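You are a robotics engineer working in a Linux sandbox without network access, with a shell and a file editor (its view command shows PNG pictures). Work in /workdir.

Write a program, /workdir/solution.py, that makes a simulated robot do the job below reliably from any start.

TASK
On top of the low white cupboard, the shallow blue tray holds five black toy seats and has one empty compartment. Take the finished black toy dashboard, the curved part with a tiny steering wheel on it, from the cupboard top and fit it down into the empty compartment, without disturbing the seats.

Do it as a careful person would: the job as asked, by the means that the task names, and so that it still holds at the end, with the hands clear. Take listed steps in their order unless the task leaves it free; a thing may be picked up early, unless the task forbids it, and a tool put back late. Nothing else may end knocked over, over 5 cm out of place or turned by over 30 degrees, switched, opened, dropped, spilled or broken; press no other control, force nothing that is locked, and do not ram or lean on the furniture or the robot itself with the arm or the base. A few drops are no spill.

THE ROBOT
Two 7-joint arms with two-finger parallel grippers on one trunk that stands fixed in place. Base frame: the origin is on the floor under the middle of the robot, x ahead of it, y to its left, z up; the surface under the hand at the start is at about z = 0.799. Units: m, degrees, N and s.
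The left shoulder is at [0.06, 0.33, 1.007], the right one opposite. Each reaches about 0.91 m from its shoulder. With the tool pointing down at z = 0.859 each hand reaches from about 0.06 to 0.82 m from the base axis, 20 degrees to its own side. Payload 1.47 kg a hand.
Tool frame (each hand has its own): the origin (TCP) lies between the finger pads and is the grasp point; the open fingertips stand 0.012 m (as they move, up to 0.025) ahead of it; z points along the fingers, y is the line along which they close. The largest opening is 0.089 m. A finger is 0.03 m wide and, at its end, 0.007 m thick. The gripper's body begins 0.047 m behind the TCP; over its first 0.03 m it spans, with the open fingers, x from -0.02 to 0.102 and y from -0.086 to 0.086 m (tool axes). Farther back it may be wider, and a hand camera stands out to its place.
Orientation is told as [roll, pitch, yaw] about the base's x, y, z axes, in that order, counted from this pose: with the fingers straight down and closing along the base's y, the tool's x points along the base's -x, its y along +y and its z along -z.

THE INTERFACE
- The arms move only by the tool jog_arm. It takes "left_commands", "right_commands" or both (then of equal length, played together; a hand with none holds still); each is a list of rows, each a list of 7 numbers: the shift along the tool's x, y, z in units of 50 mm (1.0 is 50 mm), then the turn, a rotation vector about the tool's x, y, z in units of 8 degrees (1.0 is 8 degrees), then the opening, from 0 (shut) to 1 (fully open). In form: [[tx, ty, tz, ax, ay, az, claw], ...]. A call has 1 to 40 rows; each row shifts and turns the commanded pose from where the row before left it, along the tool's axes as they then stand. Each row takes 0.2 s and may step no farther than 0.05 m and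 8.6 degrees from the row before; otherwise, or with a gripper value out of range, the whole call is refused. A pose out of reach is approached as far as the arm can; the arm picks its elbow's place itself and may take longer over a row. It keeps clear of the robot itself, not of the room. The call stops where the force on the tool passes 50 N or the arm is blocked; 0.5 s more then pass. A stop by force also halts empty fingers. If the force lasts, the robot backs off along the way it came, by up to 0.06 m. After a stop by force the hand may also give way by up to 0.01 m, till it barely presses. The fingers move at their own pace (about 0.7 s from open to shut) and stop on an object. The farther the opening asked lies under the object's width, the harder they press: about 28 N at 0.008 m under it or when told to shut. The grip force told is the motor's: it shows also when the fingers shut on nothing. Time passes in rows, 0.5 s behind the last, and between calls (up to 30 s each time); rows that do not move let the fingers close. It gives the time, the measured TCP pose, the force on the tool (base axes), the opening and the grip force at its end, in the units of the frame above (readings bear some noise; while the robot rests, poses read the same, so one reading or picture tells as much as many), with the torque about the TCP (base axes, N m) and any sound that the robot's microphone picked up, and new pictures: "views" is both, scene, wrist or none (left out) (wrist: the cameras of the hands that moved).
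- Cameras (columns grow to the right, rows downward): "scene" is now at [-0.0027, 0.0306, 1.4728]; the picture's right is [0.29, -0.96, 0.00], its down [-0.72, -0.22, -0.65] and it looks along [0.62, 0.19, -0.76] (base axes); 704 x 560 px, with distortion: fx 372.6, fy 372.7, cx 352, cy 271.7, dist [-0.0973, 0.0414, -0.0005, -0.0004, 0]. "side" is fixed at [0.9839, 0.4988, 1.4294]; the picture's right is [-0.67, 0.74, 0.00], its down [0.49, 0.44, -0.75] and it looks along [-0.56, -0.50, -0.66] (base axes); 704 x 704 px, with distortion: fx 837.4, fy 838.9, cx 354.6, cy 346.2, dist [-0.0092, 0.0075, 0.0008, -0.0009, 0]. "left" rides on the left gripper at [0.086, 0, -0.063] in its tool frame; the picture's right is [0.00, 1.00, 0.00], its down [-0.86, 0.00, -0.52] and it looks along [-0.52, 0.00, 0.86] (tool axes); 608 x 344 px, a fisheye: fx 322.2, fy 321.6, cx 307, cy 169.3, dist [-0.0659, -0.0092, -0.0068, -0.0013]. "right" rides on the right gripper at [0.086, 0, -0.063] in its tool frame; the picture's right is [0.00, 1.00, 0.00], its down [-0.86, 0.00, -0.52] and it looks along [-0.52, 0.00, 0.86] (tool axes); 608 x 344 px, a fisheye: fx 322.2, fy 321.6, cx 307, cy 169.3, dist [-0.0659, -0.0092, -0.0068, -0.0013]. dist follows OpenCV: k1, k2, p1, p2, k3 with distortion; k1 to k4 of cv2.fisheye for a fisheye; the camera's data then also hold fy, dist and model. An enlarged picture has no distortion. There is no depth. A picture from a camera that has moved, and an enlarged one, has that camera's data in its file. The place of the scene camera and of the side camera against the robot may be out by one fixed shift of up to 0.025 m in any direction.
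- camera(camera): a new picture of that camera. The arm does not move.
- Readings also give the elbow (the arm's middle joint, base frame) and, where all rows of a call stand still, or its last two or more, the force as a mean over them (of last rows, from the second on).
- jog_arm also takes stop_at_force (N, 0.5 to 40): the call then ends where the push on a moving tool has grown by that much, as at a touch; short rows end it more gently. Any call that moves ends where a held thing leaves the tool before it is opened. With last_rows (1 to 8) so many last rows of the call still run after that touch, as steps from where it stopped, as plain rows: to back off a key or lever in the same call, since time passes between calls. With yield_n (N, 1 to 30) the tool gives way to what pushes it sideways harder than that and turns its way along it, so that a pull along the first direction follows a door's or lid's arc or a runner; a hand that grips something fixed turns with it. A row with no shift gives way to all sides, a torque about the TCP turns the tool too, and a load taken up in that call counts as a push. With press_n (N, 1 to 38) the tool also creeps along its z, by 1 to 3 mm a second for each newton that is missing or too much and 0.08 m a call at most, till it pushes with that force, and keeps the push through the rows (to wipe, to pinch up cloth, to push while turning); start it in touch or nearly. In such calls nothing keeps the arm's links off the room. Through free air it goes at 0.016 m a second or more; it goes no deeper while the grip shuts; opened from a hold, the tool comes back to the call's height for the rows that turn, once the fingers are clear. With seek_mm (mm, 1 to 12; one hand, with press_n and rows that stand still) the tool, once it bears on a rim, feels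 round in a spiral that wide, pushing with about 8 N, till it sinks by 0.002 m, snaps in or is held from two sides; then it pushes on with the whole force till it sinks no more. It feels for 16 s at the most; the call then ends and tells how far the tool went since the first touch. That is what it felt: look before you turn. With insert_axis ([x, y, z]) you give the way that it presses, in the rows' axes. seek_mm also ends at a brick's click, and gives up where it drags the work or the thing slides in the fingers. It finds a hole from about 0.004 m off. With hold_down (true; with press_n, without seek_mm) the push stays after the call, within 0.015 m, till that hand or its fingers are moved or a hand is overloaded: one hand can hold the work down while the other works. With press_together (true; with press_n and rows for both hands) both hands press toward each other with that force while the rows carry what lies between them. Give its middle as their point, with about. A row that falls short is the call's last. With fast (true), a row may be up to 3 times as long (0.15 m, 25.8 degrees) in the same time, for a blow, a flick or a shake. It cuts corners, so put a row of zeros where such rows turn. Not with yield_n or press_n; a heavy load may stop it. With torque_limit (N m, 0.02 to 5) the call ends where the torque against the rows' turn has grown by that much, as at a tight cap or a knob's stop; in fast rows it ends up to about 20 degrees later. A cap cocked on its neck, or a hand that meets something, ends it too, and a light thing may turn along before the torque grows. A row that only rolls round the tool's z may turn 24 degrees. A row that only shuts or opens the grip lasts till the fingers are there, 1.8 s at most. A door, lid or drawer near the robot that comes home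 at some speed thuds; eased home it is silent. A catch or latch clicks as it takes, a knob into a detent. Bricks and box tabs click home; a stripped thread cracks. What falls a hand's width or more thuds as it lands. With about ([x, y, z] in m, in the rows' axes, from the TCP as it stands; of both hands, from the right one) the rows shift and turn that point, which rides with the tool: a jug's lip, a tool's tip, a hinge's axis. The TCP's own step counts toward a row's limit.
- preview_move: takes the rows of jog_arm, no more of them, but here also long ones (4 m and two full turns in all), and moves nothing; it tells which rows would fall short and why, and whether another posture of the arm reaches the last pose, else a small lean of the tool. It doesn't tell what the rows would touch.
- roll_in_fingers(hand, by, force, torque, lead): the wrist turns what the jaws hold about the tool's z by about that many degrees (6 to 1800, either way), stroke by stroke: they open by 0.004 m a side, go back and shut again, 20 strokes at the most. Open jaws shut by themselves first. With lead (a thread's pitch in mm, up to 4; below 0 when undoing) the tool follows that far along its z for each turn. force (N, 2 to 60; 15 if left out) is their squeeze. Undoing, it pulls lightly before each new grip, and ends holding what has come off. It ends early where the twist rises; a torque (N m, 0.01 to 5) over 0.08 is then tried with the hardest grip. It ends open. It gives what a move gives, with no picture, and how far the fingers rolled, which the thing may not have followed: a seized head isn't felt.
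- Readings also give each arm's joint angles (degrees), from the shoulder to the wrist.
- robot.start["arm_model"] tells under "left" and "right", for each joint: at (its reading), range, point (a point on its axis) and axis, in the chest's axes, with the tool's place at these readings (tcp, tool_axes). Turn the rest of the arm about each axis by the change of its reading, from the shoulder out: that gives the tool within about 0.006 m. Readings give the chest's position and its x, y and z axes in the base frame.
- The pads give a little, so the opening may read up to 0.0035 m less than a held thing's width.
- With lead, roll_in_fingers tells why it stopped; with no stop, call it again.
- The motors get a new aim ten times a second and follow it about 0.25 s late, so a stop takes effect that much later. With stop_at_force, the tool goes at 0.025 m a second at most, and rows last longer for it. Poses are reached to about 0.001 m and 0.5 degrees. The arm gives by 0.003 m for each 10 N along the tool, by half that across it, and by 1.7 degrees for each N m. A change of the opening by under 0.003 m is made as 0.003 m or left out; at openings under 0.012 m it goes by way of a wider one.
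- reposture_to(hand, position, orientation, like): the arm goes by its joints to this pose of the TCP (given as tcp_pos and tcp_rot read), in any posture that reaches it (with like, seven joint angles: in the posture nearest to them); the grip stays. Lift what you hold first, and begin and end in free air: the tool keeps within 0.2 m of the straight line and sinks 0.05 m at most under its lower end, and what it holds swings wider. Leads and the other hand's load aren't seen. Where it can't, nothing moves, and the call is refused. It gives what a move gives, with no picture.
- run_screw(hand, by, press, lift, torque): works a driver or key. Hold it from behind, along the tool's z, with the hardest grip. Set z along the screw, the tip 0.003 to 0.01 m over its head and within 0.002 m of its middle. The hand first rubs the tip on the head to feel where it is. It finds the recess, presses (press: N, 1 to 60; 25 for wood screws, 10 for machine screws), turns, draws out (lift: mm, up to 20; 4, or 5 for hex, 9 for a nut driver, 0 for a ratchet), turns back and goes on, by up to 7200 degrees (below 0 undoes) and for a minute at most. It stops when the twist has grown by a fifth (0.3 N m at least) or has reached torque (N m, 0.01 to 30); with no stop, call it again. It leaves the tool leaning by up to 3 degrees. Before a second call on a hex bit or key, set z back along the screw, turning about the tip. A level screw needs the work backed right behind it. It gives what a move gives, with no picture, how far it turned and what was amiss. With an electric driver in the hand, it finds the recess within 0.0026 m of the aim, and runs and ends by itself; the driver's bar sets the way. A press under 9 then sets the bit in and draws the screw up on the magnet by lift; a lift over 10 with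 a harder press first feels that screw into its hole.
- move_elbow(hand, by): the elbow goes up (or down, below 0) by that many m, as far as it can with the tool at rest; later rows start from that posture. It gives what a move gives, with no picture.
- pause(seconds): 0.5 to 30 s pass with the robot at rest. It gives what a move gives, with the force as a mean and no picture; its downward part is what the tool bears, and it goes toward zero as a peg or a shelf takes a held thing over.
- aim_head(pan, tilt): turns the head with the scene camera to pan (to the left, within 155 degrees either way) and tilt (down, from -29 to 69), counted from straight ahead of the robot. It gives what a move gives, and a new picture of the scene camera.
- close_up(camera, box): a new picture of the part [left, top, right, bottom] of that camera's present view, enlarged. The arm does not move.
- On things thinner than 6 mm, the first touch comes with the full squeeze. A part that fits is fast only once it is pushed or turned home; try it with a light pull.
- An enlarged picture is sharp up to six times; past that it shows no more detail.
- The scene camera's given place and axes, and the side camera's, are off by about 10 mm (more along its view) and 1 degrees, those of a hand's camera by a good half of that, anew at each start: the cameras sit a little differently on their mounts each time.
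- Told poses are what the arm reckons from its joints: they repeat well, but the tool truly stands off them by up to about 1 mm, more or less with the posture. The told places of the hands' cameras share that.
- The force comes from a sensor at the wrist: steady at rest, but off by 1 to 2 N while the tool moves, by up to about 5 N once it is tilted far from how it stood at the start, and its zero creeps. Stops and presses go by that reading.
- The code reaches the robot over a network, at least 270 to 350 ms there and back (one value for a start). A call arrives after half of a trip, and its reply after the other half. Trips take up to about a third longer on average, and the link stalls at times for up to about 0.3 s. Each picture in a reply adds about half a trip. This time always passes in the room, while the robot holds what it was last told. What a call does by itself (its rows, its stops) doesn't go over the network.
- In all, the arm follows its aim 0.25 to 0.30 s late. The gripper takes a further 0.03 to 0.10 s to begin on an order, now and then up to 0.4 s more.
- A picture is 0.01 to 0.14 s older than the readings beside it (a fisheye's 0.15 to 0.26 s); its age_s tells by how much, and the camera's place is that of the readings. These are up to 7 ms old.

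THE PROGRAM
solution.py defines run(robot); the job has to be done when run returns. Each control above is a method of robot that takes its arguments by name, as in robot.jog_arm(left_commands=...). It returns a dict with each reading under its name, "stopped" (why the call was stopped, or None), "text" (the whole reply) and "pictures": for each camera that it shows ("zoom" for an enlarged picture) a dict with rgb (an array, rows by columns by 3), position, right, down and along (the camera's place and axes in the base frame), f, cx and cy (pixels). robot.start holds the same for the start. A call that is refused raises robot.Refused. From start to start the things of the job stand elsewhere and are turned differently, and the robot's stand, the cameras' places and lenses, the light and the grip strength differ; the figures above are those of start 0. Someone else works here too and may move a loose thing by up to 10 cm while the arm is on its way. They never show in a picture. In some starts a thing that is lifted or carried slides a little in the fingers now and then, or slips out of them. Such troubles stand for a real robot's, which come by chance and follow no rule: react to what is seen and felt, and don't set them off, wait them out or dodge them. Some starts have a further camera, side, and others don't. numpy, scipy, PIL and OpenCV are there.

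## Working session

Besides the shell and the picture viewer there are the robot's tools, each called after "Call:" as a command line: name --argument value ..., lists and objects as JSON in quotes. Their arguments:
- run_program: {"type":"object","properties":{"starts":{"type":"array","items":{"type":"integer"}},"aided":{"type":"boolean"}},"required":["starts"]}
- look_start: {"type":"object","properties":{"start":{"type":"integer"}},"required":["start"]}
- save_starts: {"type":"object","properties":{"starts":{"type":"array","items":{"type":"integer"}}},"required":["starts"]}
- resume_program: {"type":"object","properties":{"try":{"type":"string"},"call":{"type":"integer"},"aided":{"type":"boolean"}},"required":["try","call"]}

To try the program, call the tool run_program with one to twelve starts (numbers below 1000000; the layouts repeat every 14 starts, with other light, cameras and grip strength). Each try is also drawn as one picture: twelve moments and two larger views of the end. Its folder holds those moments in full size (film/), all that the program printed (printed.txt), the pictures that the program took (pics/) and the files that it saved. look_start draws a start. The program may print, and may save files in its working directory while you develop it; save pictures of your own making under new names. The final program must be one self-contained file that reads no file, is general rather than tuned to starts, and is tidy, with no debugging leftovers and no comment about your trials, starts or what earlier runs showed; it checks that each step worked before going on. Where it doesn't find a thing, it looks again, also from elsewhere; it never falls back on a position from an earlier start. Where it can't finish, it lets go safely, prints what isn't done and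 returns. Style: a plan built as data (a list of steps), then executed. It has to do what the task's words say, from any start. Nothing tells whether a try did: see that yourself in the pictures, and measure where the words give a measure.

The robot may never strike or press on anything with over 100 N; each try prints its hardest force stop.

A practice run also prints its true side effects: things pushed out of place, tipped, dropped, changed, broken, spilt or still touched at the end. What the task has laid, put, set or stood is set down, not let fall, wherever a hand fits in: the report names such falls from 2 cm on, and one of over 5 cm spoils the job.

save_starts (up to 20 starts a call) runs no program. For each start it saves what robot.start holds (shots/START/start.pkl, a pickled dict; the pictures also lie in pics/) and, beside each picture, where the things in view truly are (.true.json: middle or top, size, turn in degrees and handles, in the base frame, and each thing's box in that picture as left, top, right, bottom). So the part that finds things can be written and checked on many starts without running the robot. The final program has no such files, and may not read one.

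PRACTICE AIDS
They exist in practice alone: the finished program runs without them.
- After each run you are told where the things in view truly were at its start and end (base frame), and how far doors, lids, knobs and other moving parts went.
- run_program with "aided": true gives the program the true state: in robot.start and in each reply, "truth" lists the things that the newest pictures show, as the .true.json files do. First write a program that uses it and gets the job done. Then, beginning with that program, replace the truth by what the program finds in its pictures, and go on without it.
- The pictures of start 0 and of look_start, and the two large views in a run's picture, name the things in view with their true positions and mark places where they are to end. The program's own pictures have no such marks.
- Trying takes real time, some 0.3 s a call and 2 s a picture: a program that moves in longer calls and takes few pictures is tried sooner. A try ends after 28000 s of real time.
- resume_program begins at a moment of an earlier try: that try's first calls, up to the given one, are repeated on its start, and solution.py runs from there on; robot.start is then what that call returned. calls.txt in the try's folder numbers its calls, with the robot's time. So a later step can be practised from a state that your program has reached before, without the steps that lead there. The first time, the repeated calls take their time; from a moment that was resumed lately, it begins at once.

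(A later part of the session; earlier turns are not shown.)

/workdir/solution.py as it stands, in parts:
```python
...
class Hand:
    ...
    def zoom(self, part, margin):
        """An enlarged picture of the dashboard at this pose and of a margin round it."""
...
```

View /workdir/viz/a.png

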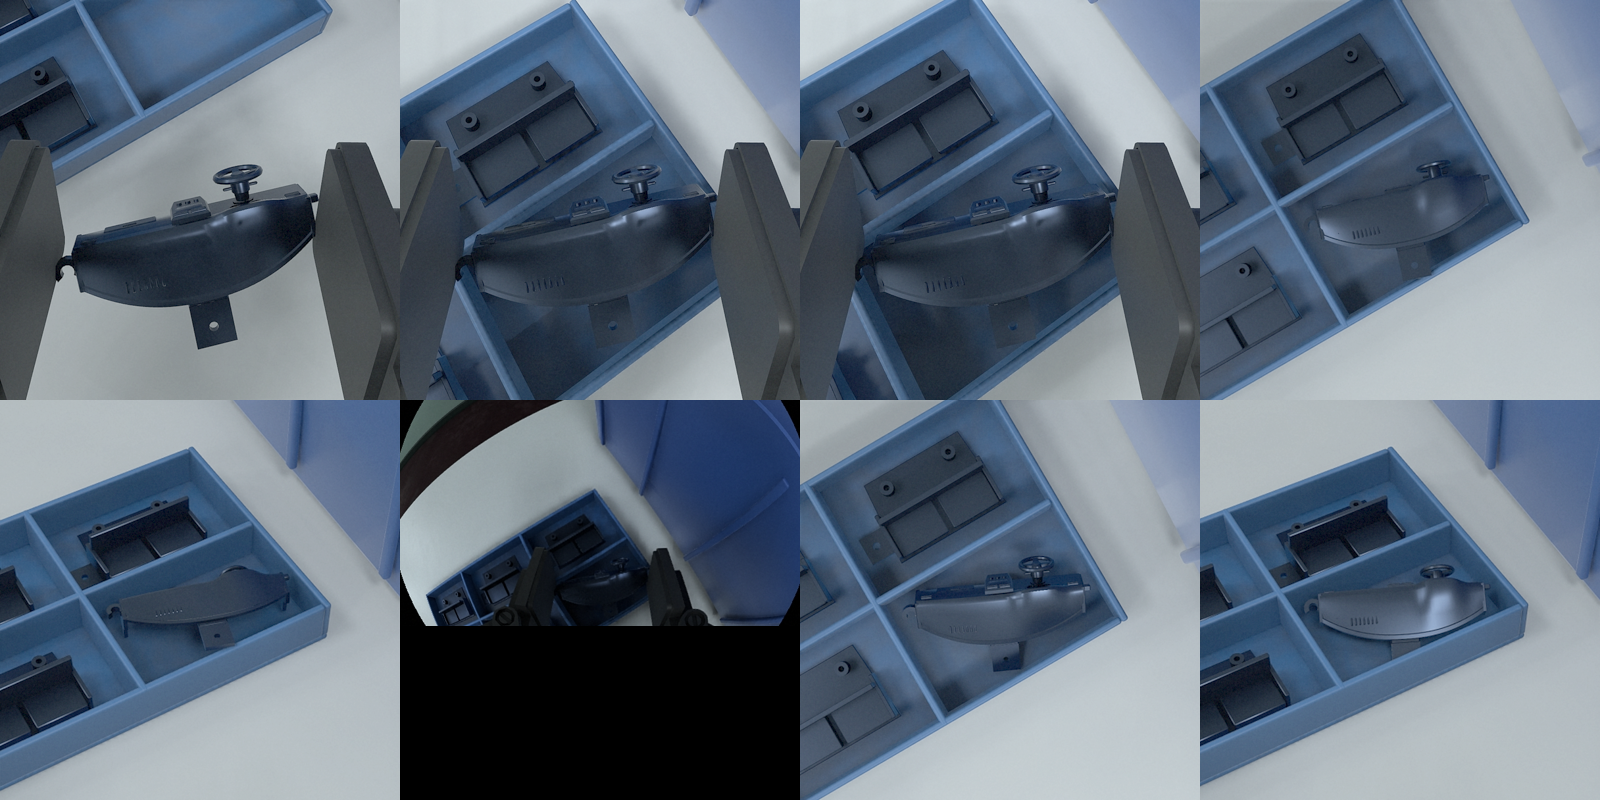

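Call:
run_program --starts '[2013,2014,31417,48620,77003,150151,271829,404040,555556,690001,818283,999331]'

```text
start 2013: the program ran to its end; ended at 128 s after 60 calls; force stops 0; side effects: none; picture: runs/038_start2013/film.png
truly, at the start (base frame, m): finished toy dashboard middle [0.545, 0.099, 0.804], turned -118.0 degrees; front right cell of the blue packing tray top [0.752, -0.052, 0.802], turned -90.0 degrees; yellow weighing dish middle [0.663, 0.27, 0.81], turned -86.0 degrees; parts bin middle [0.69, -0.25, 0.862], turned -93.0 degrees; toy rear seat middle [0.753, 0.076, 0.809], turned -90.0 degrees; toy rear seat middle [0.753, 0.014, 0.809], turned -90.0 degrees; tape dispenser middle [0.79, 0.27, 0.836], turned -80.0 degrees; toy rear seat middle [0.794, 0.076, 0.809], turned -90.0 degrees; blue packing tray middle [0.773, 0.01, 0.808], turned -90.0 degrees; toy rear seat middle [0.794, -0.048, 0.809], turned -90.0 degrees; toy rear seat middle [0.794, 0.014, 0.809], turned -90.0 degrees
truly, at the end (base frame, m): finished toy dashboard middle [0.754, -0.053, 0.806], turned -91.0 degrees; front right cell of the blue packing tray top [0.753, -0.052, 0.802], turned -90.0 degrees; toy rear seat middle [0.753, 0.014, 0.809], turned -90.0 degrees; toy rear seat middle [0.753, 0.076, 0.809], turned -90.0 degrees; blue packing tray middle [0.773, 0.01, 0.808], turned -90.0 degrees; toy rear seat middle [0.794, 0.014, 0.809], turned -90.0 degrees; toy rear seat middle [0.794, 0.076, 0.809], turned -90.0 degrees; toy rear seat middle [0.794, -0.048, 0.809], turned -90.0 degrees; yellow weighing dish middle [0.663, 0.27, 0.81], turned -86.0 degrees; parts bin middle [0.69, -0.25, 0.862], turned -93.0 degrees; tape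 dispenser middle [0.79, 0.27, 0.836], turned -80.0 degrees
truly, parts that move: left supply cupboard door turns from 0 (shut) to 108 (open) degrees: 0 at the start, 0 to 0 on the way, 0 at the end
Done: the dashboard lies in the compartment.

start 2014: the program ran to its end; ended at 120 s after 56 calls; force stops 0; side effects: none; picture: runs/038_start2014/film.png
truly, at the start (base frame, m): finished toy dashboard middle [0.599, 0.048, 0.804], turned 86.0 degrees; front right cell of the blue packing tray top [0.693, -0.002, 0.802], turned -90.0 degrees; parts bin middle [0.74, -0.2, 0.862], turned -93.0 degrees; yellow weighing dish middle [0.604, 0.32, 0.81], turned -86.0 degrees; toy rear seat middle [0.735, 0.002, 0.809], turned -90.0 degrees; toy rear seat middle [0.694, 0.126, 0.809], turned -90.0 degrees; toy rear seat middle [0.694, 0.064, 0.809], turned -90.0 degrees; blue packing tray middle [0.714, 0.06, 0.808], turned -90.0 degrees; toy rear seat middle [0.735, 0.126, 0.809], turned -90.0 degrees; toy rear seat middle [0.735, 0.064, 0.809], turned -90.0 degrees
truly, at the end (base frame, m): finished toy dashboard middle [0.692, -0.001, 0.806], turned 90.0 degrees; front right cell of the blue packing tray top [0.693, -0.002, 0.802], turned -90.0 degrees; toy rear seat middle [0.694, 0.064, 0.809], turned -90.0 degrees; toy rear seat middle [0.694, 0.126, 0.809], turned -90.0 degrees; blue packing tray middle [0.714, 0.06, 0.808], turned -90.0 degrees; toy rear seat middle [0.735, 0.064, 0.809], turned -90.0 degrees; toy rear seat middle [0.735, 0.126, 0.809], turned -90.0 degrees; toy rear seat middle [0.735, 0.002, 0.809], turned -90.0 degrees; yellow weighing dish middle [0.604, 0.32, 0.81], turned -86.0 degrees; parts bin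 middle [0.74, -0.2, 0.862], turned -93.0 degrees
truly, parts that move: left supply cupboard door turns from 0 (shut) to 108 (open) degrees: 0 at the start, 0 to 0 on the way, 0 at the end; right supply cupboard door turns from 0 (shut) to 108 (open) degrees: 0 at the start, 0 to 0 on the way, 0 at the end
Done: the dashboard lies in the compartment.

start 31417: the program ran to its end; ended at 123 s after 56 calls; force stops 0; side effects: none; picture: runs/038_start31417/film.png
truly, at the start (base frame, m): finished toy dashboard middle [0.59, -0.033, 0.804], turned 4.0 degrees; front right cell of the blue packing tray top [0.739, -0.067, 0.802], turned -90.0 degrees; parts bin middle [0.74, -0.2, 0.862], turned -93.0 degrees; yellow weighing dish middle [0.65, 0.255, 0.81], turned -86.0 degrees; toy rear seat middle [0.781, -0.063, 0.809], turned -90.0 degrees; toy rear seat middle [0.74, -0.001, 0.809], turned -90.0 degrees
truly, at the end (base frame, m): finished toy dashboard middle [0.738, -0.065, 0.806], turned 78.0 degrees; front right cell of the blue packing tray top [0.739, -0.067, 0.802], turned -90.0 degrees; toy rear seat middle [0.74, 0.061, 0.809], turned -90.0 degrees; toy rear seat middle [0.74, -0.001, 0.809], turned -90.0 degrees; blue packing tray middle [0.76, -0.005, 0.808], turned -90.0 degrees; toy rear seat middle [0.781, 0.061, 0.809], turned -90.0 degrees; toy rear seat middle [0.781, -0.001, 0.809], turned -90.0 degrees; toy rear seat middle [0.781, -0.063, 0.809], turned -90.0 degrees; yellow weighing dish middle [0.65, 0.255, 0.81], turned -86.0 degrees; parts bin middle [0.74, -0.2, 0.862], turned -93.0 degrees
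truly, parts that move: right supply cupboard door turns from 0 (shut) to 108 (open) degrees: 0 at the start, 0 to 0 on the way, 0 at the end
Done: the dashboard lies in the compartment.

start 48620: the program ran to its end; ended at 123 s after 56 calls; force stops 0; side effects: none; picture: runs/038_start48620/film.png
truly, at the start (base frame, m): finished toy dashboard middle [0.599, 0.048, 0.804], turned 86.0 degrees; front right cell of the blue packing tray top [0.693, -0.002, 0.802], turned -90.0 degrees; yellow weighing dish middle [0.604, 0.32, 0.81], turned -86.0 degrees; parts bin middle [0.74, -0.2, 0.862], turned -93.0 degrees; toy rear seat middle [0.694, 0.064, 0.809], turned -90.0 degrees; toy rear seat middle [0.735, 0.002, 0.809], turned -90.0 degrees; blue packing tray middle [0.714, 0.06, 0.808], turned -90.0 degrees; toy rear seat middle [0.694, 0.126, 0.809], turned -90.0 degrees; toy rear seat middle [0.735, 0.064, 0.809], turned -90.0 degrees; toy rear seat middle [0.735, 0.126, 0.809], turned -90.0 degrees
truly, at the end (base frame, m): finished toy dashboard middle [0.693, -0.002, 0.806], turned 90.0 degrees; front right cell of the blue packing tray top [0.693, -0.002, 0.802], turned -90.0 degrees; toy rear seat middle [0.694, 0.064, 0.809], turned -90.0 degrees; toy rear seat middle [0.694, 0.126, 0.809], turned -90.0 degrees; blue packing tray middle [0.714, 0.06, 0.808], turned -90.0 degrees; toy rear seat middle [0.735, 0.064, 0.809], turned -90.0 degrees; toy rear seat middle [0.735, 0.126, 0.809], turned -90.0 degrees; toy rear seat middle [0.735, 0.002, 0.809], turned -90.0 degrees; yellow weighing dish middle [0.604, 0.32, 0.81], turned -86.0 degrees; parts bin middle [0.74, -0.2, 0.862], turned -93.0 degrees
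truly, parts that move: left supply cupboard door turns from 0 (shut) to 108 (open) degrees: 0 at the start, 0 to 0 on the way, 0 at the end; right supply cupboard door turns from 0 (shut) to 108 (open) degrees: 0 at the start, 0 to 0 on the way, 0 at the end
Done: the dashboard lies in the compartment.

start 77003: the program ran to its end; ended at 126 s after 60 calls; force stops 0; side effects: none; picture: runs/038_start77003/film.png
truly, at the start (base frame, m): finished toy dashboard middle [0.574, 0.229, 0.804], turned 111.0 degrees; front right cell of the blue packing tray top [0.739, -0.01, 0.802], turned -90.0 degrees; yellow weighing dish middle [0.65, 0.312, 0.81], turned -86.0 degrees; parts bin middle [0.74, -0.25, 0.862], turned -93.0 degrees; toy rear seat middle [0.74, 0.118, 0.809], turned -90.0 degrees; toy rear seat middle [0.74, 0.056, 0.809], turned -90.0 degrees; toy rear seat middle [0.781, -0.006, 0.809], turned -90.0 degrees; blue packing tray middle [0.76, 0.052, 0.808], turned -90.0 degrees; toy rear seat middle [0.781, 0.118, 0.809], turned -90.0 degrees; lot card middle [0.56, 0.61, 0.761], turned -94.0 degrees; toy rear seat middle [0.781, 0.056, 0.809], turned -90.0 degrees; tape dispenser middle [0.84, 0.27, 0.836], turned -80.0 degrees
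truly, at the end (base frame, m): finished toy dashboard middle [0.739, -0.011, 0.806], turned 91.0 degrees; front right cell of the blue packing tray top [0.739, -0.01, 0.802], turned -90.0 degrees; toy rear seat middle [0.74, 0.056, 0.809], turned -90.0 degrees; toy rear seat middle [0.74, 0.118, 0.809], turned -90.0 degrees; blue packing tray middle [0.76, 0.052, 0.808], turned -90.0 degrees; toy rear seat middle [0.781, 0.056, 0.809], turned -90.0 degrees; toy rear seat middle [0.781, 0.118, 0.809], turned -90.0 degrees; toy rear seat middle [0.781, -0.006, 0.809], turned -90.0 degrees; yellow weighing dish middle [0.65, 0.312, 0.81], turned -86.0 degrees; tape dispenser middle [0.84, 0.27, 0.836], turned -80.0 degrees; parts bin middle [0.74, -0.25, 0.862], turned -93.0 degrees
truly, parts that move: left supply cupboard door turns from 0 (shut) to 108 (open) degrees: 0 at the start, 0 to 0 on the way, 0 at the end
Done: the dashboard lies in the compartment.

start 150151: the program ran to its end; ended at 124 s after 57 calls; force stops 0; side effects: none; picture: runs/038_start150151/film.png
truly, at the start (base frame, m): finished toy dashboard middle [0.59, -0.033, 0.804], turned 4.0 degrees; front right cell of the blue packing tray top [0.739, -0.067, 0.802], turned -90.0 degrees; yellow weighing dish middle [0.65, 0.255, 0.81], turned -86.0 degrees; parts bin middle [0.74, -0.2, 0.862], turned -93.0 degrees; toy rear seat middle [0.74, 0.061, 0.809], turned -90.0 degrees; toy rear seat middle [0.74, -0.001, 0.809], turned -90.0 degrees
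truly, at the end (base frame, m): finished toy dashboard middle [0.738, -0.065, 0.806], turned 74.0 degrees; front right cell of the blue packing tray top [0.739, -0.067, 0.802], turned -90.0 degrees; toy rear seat middle [0.74, 0.061, 0.809], turned -90.0 degrees; toy rear seat middle [0.74, -0.001, 0.809], turned -90.0 degrees; blue packing tray middle [0.76, -0.005, 0.808], turned -90.0 degrees; toy rear seat middle [0.781, 0.061, 0.809], turned -90.0 degrees; toy rear seat middle [0.781, -0.001, 0.809], turned -90.0 degrees; toy rear seat middle [0.781, -0.063, 0.809], turned -90.0 degrees; yellow weighing dish middle [0.65, 0.255, 0.81], turned -86.0 degrees; parts bin middle [0.74, -0.2, 0.862], turned -93.0 degrees
truly, parts that move: right supply cupboard door turns from 0 (shut) to 108 (open) degrees: 0 at the start, 0 to 0 on the way, 0 at the end
Done: the dashboard lies in the compartment.

start 271829: the program ran to its end; ended at 121 s after 56 calls; force stops 0; side effects: none; picture: runs/038_start271829/film.png
truly, at the start (base frame, m): finished toy dashboard middle [0.54, 0.052, 0.804], turned -167.0 degrees; front right cell of the blue packing tray top [0.689, -0.042, 0.802], turned -90.0 degrees; parts bin middle [0.69, -0.2, 0.862], turned -93.0 degrees; toy rear seat middle [0.69, 0.024, 0.809], turned -90.0 degrees; toy rear seat middle [0.731, -0.038, 0.809], turned -90.0 degrees; yellow weighing dish middle [0.6, 0.28, 0.81], turned -86.0 degrees; blue packing tray middle [0.71, 0.02, 0.808], turned -90.0 degrees; toy rear seat middle [0.731, 0.024, 0.809], turned -90.0 degrees; toy rear seat middle [0.69, 0.086, 0.809], turned -90.0 degrees
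truly, at the end (base frame, m): finished toy dashboard middle [0.689, -0.045, 0.806], turned -104.0 degrees; front right cell of the blue packing tray top [0.689, -0.042, 0.802], turned -90.0 degrees; toy rear seat middle [0.69, 0.024, 0.809], turned -90.0 degrees; toy rear seat middle [0.69, 0.086, 0.809], turned -90.0 degrees; blue packing tray middle [0.71, 0.02, 0.808], turned -90.0 degrees; toy rear seat middle [0.731, 0.024, 0.809], turned -90.0 degrees; toy rear seat middle [0.731, 0.086, 0.809], turned -90.0 degrees; toy rear seat middle [0.731, -0.038, 0.809], turned -90.0 degrees; yellow weighing dish middle [0.6, 0.28, 0.81], turned -86.0 degrees; parts bin middle [0.69, -0.2, 0.862], turned -93.0 degrees
truly, parts that move: left supply cupboard door turns from 0 (shut) to 108 (open) degrees: 0 at the start, 0 to 0 on the way, 0 at the end; right supply cupboard door turns from 0 (shut) to 108 (open) degrees: 0 at the start, 0 to 0 on the way, 0 at the end
Done: the dashboard lies in the compartment.

start 404040: the program ran to its end; ended at 124 s after 56 calls; force stops 0; side effects: none; picture: runs/038_start404040/film.png
truly, at the start (base frame, m): finished toy dashboard middle [0.665, 0.235, 0.804], turned 151.0 degrees; front right cell of the blue packing tray top [0.74, -0.002, 0.802], turned -90.0 degrees; yellow weighing dish middle [0.651, 0.32, 0.81], turned -86.0 degrees; parts bin middle [0.69, -0.2, 0.862], turned -93.0 degrees; toy rear seat middle [0.741, 0.126, 0.809], turned -90.0 degrees
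truly, at the end (base frame, m): finished toy dashboard middle [0.74, -0.002, 0.806], turned 90.0 degrees; front right cell of the blue packing tray top [0.74, -0.002, 0.802], turned -90.0 degrees; toy rear seat middle [0.741, 0.064, 0.809], turned -90.0 degrees; toy rear seat middle [0.741, 0.126, 0.809], turned -90.0 degrees; blue packing tray middle [0.761, 0.06, 0.808], turned -90.0 degrees; toy rear seat middle [0.782, 0.064, 0.809], turned -90.0 degrees; toy rear seat middle [0.782, 0.126, 0.809], turned -90.0 degrees; toy rear seat middle [0.782, 0.002, 0.809], turned -90.0 degrees; yellow weighing dish middle [0.651, 0.32, 0.81], turned -86.0 degrees; parts bin middle [0.69, -0.2, 0.862], turned -93.0 degrees; tape dispenser middle [0.79, 0.32, 0.836], turned -80.0 degrees
truly, parts that move: left supply cupboard door turns from 0 (shut) to 108 (open) degrees: 0 at the start, 0 to 0 on the way, 0 at the end
Done: the dashboard lies in the compartment.

start 555556: the program ran to its end; ended at 121 s after 57 calls; force stops 0; side effects: none; picture: runs/038_start555556/film.png
truly, at the start (base frame, m): finished toy dashboard middle [0.732, 0.072, 0.804], turned -110.0 degrees; front right cell of the blue packing tray top [0.789, 0.013, 0.802], turned -90.0 degrees; yellow weighing dish middle [0.7, 0.335, 0.81], turned -86.0 degrees; toy rear seat middle [0.79, 0.141, 0.809], turned -90.0 degrees; toy rear seat middle [0.79, 0.079, 0.809], turned -90.0 degrees
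truly, at the end (base frame, m): finished toy dashboard middle [0.79, 0.012, 0.806], turned -90.0 degrees; front right cell of the blue packing tray top [0.789, 0.013, 0.802], turned -90.0 degrees; toy rear seat middle [0.79, 0.079, 0.809], turned -90.0 degrees; toy rear seat middle [0.79, 0.141, 0.809], turned -90.0 degrees; blue packing tray middle [0.81, 0.075, 0.808], turned -90.0 degrees; toy rear seat middle [0.831, 0.079, 0.809], turned -90.0 degrees; toy rear seat middle [0.831, 0.141, 0.809], turned -90.0 degrees; toy rear seat middle [0.831, 0.017, 0.809], turned -90.0 degrees; yellow weighing dish middle [0.7, 0.335, 0.81], turned -86.0 degrees; tape dispenser middle [0.89, 0.27, 0.836], turned -80.0 degrees
truly, parts that move: left supply cupboard door turns from 0 (shut) to 108 (open) degrees: 0 at the start, 0 to 0 on the way, 0 at the end
Done: the dashboard lies in the compartment.

start 690001: the program ran to its end; ended at 126 s after 56 calls; force stops 0; side effects: none; picture: runs/038_start690001/film.png
truly, at the start (base frame, m): finished toy dashboard middle [0.545, 0.099, 0.804], turned -118.0 degrees; front right cell of the blue packing tray top [0.752, -0.052, 0.802], turned -90.0 degrees; yellow weighing dish middle [0.663, 0.27, 0.81], turned -86.0 degrees; toy rear seat middle [0.753, 0.076, 0.809], turned -90.0 degrees; toy rear seat middle [0.753, 0.014, 0.809], turned -90.0 degrees; tape dispenser middle [0.79, 0.27, 0.836], turned -80.0 degrees; toy rear seat middle [0.794, 0.076, 0.809], turned -90.0 degrees; parts bin middle [0.69, -0.25, 0.862], turned -93.0 degrees; blue packing tray middle [0.773, 0.01, 0.808], turned -90.0 degrees; toy rear seat middle [0.794, 0.014, 0.809], turned -90.0 degrees
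truly, at the end (base frame, m): finished toy dashboard middle [0.755, -0.053, 0.806], turned -90.0 degrees; front right cell of the blue packing tray top [0.752, -0.052, 0.802], turned -90.0 degrees; toy rear seat middle [0.753, 0.014, 0.809], turned -90.0 degrees; toy rear seat middle [0.753, 0.076, 0.809], turned -90.0 degrees; blue packing tray middle [0.773, 0.01, 0.808], turned -90.0 degrees; toy rear seat middle [0.794, 0.014, 0.809], turned -90.0 degrees; toy rear seat middle [0.794, 0.076, 0.809], turned -90.0 degrees; toy rear seat middle [0.794, -0.048, 0.809], turned -90.0 degrees; yellow weighing dish middle [0.663, 0.27, 0.81], turned -86.0 degrees; parts bin middle [0.69, -0.25, 0.862], turned -93.0 degrees; tape dispenser middle [0.79, 0.27, 0.836], turned -80.0 degrees
truly, parts that move: left supply cupboard door turns from 0 (shut) to 108 (open) degrees: 0 at the start, 0 to 0 on the way, 0 at the end
Done: the dashboard lies in the compartment.

start 818283: the program ran to its end; ended at 123 s after 56 calls; force stops 0; side effects: none; picture: runs/038_start818283/film.png
truly, at the start (base frame, m): finished toy dashboard middle [0.545, 0.099, 0.804], turned -118.0 degrees; front right cell of the blue packing tray top [0.752, -0.052, 0.802], turned -90.0 degrees; parts bin middle [0.69, -0.25, 0.862], turned -93.0 degrees; yellow weighing dish middle [0.663, 0.27, 0.81], turned -86.0 degrees; toy rear seat middle [0.753, 0.014, 0.809], turned -90.0 degrees; toy rear seat middle [0.794, -0.048, 0.809], turned -90.0 degrees; blue packing tray middle [0.773, 0.01, 0.808], turned -90.0 degrees; toy rear seat middle [0.753, 0.076, 0.809], turned -90.0 degrees; toy rear seat middle [0.794, 0.014, 0.809], turned -90.0 degrees
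truly, at the end (base frame, m): finished toy dashboard middle [0.754, -0.053, 0.806], turned -90.0 degrees; front right cell of the blue packing tray top [0.752, -0.052, 0.802], turned -90.0 degrees; toy rear seat middle [0.753, 0.014, 0.809], turned -90.0 degrees; toy rear seat middle [0.753, 0.076, 0.809], turned -90.0 degrees; blue packing tray middle [0.773, 0.01, 0.808], turned -90.0 degrees; toy rear seat middle [0.794, 0.014, 0.809], turned -90.0 degrees; toy rear seat middle [0.794, 0.076, 0.809], turned -90.0 degrees; toy rear seat middle [0.794, -0.048, 0.809], turned -90.0 degrees; yellow weighing dish middle [0.663, 0.27, 0.81], turned -86.0 degrees; parts bin middle [0.69, -0.25, 0.862], turned -93.0 degrees; tape dispenser middle [0.79, 0.27, 0.836], turned -80.0 degrees
truly, parts that move: left supply cupboard door turns from 0 (shut) to 108 (open) degrees: 0 at the start, 0 to 0 on the way, 0 at the end
Done: the dashboard lies in the compartment.

start 999331: the program ran to its end; ended at 125 s after 57 calls; force stops 0; side effects: none; picture: runs/038_start999331/film.png
truly, at the start (base frame, m): finished toy dashboard middle [0.545, 0.099, 0.804], turned -118.0 degrees; front right cell of the blue packing tray top [0.752, -0.052, 0.802], turned -90.0 degrees; yellow weighing dish middle [0.663, 0.27, 0.81], turned -86.0 degrees; parts bin middle [0.69, -0.25, 0.862], turned -93.0 degrees; toy rear seat middle [0.753, 0.076, 0.809], turned -90.0 degrees; tape dispenser middle [0.79, 0.27, 0.836], turned -80.0 degrees; toy rear seat middle [0.753, 0.014, 0.809], turned -90.0 degrees
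truly, at the end (base frame, m): finished toy dashboard middle [0.754, -0.053, 0.806], turned -90.0 degrees; front right cell of the blue packing tray top [0.752, -0.052, 0.802], turned -90.0 degrees; toy rear seat middle [0.753, 0.014, 0.809], turned -90.0 degrees; toy rear seat middle [0.753, 0.076, 0.809], turned -90.0 degrees; blue packing tray middle [0.773, 0.01, 0.808], turned -90.0 degrees; toy rear seat middle [0.794, 0.014, 0.809], turned -90.0 degrees; toy rear seat middle [0.794, 0.076, 0.809], turned -90.0 degrees; toy rear seat middle [0.794, -0.048, 0.809], turned -90.0 degrees; yellow weighing dish middle [0.663, 0.27, 0.81], turned -86.0 degrees; parts bin middle [0.69, -0.25, 0.862], turned -93.0 degrees; tape dispenser middle [0.79, 0.27, 0.836], turned -80.0 degrees
truly, parts that move: left supply cupboard door turns from 0 (shut) to 108 (open) degrees: 0 at the start, 0 to 0 on the way, 0 at the end
Done: the dashboard lies in the compartment.
```

```bash
cd /workdir; md5sum solution.py runs/038_start2013/solution.py; python3 - <<'E'
from PIL import Image, ImageDraw
import glob
R=sorted(glob.glob('runs/037_*')+glob.glob('runs/038_*'))
S=Image.new('RGB',(1600,600))
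for i,r in enumerate(R):
    im=Image.open(sorted(glob.glob(r+'/pics/*zoom.png'))[-2]).convert('RGB').resize((200,200),Image.LANCZOS).point(lambda v:int(255*(v/255)**0.6))
    ImageDraw.Draw(im).text((3,3),r.split('start')[1],fill=(255,0,0)); S.paste(im,(200*(i%8),200*(i//8)))
S.save('viz/b.png')
E
```

```text
206b0cbdece592c864cec5e5e6e9ca1b  solution.py
206b0cbdece592c864cec5e5e6e9ca1b  runs/038_start2013/solution.py
```

View /workdir/viz/b.png

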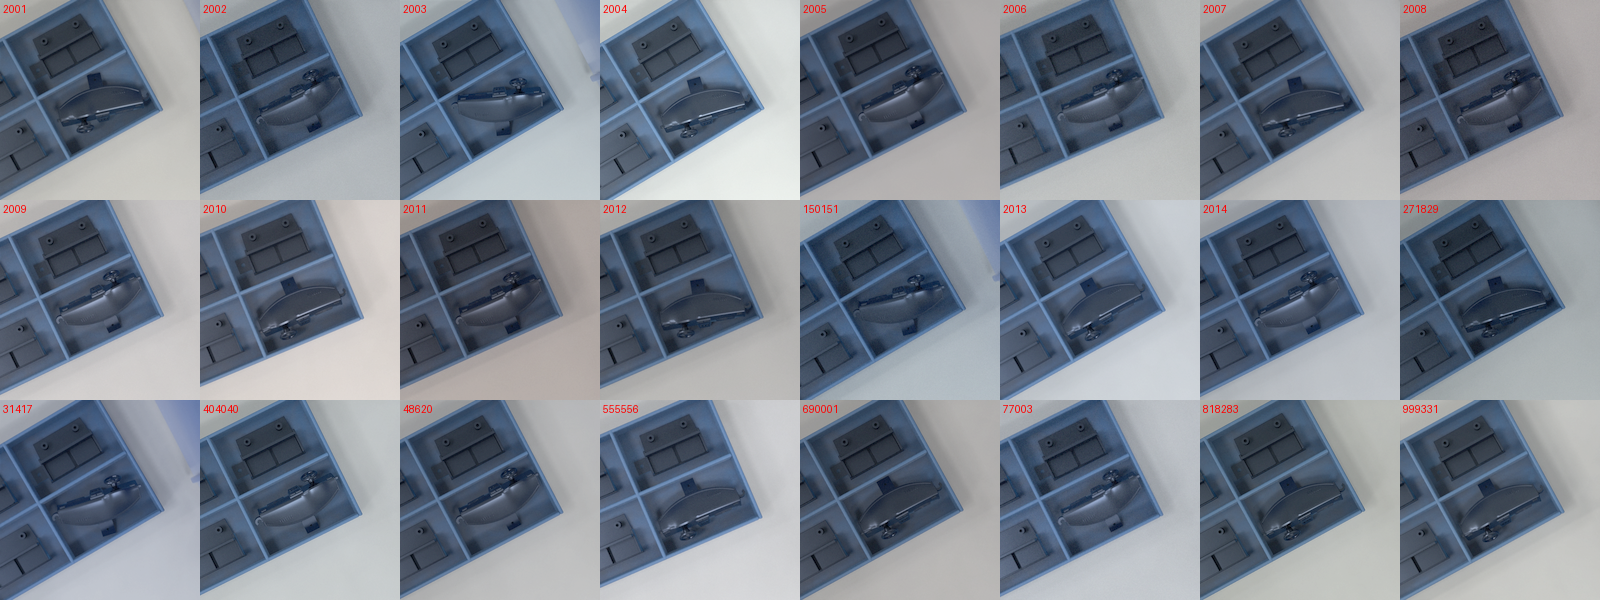

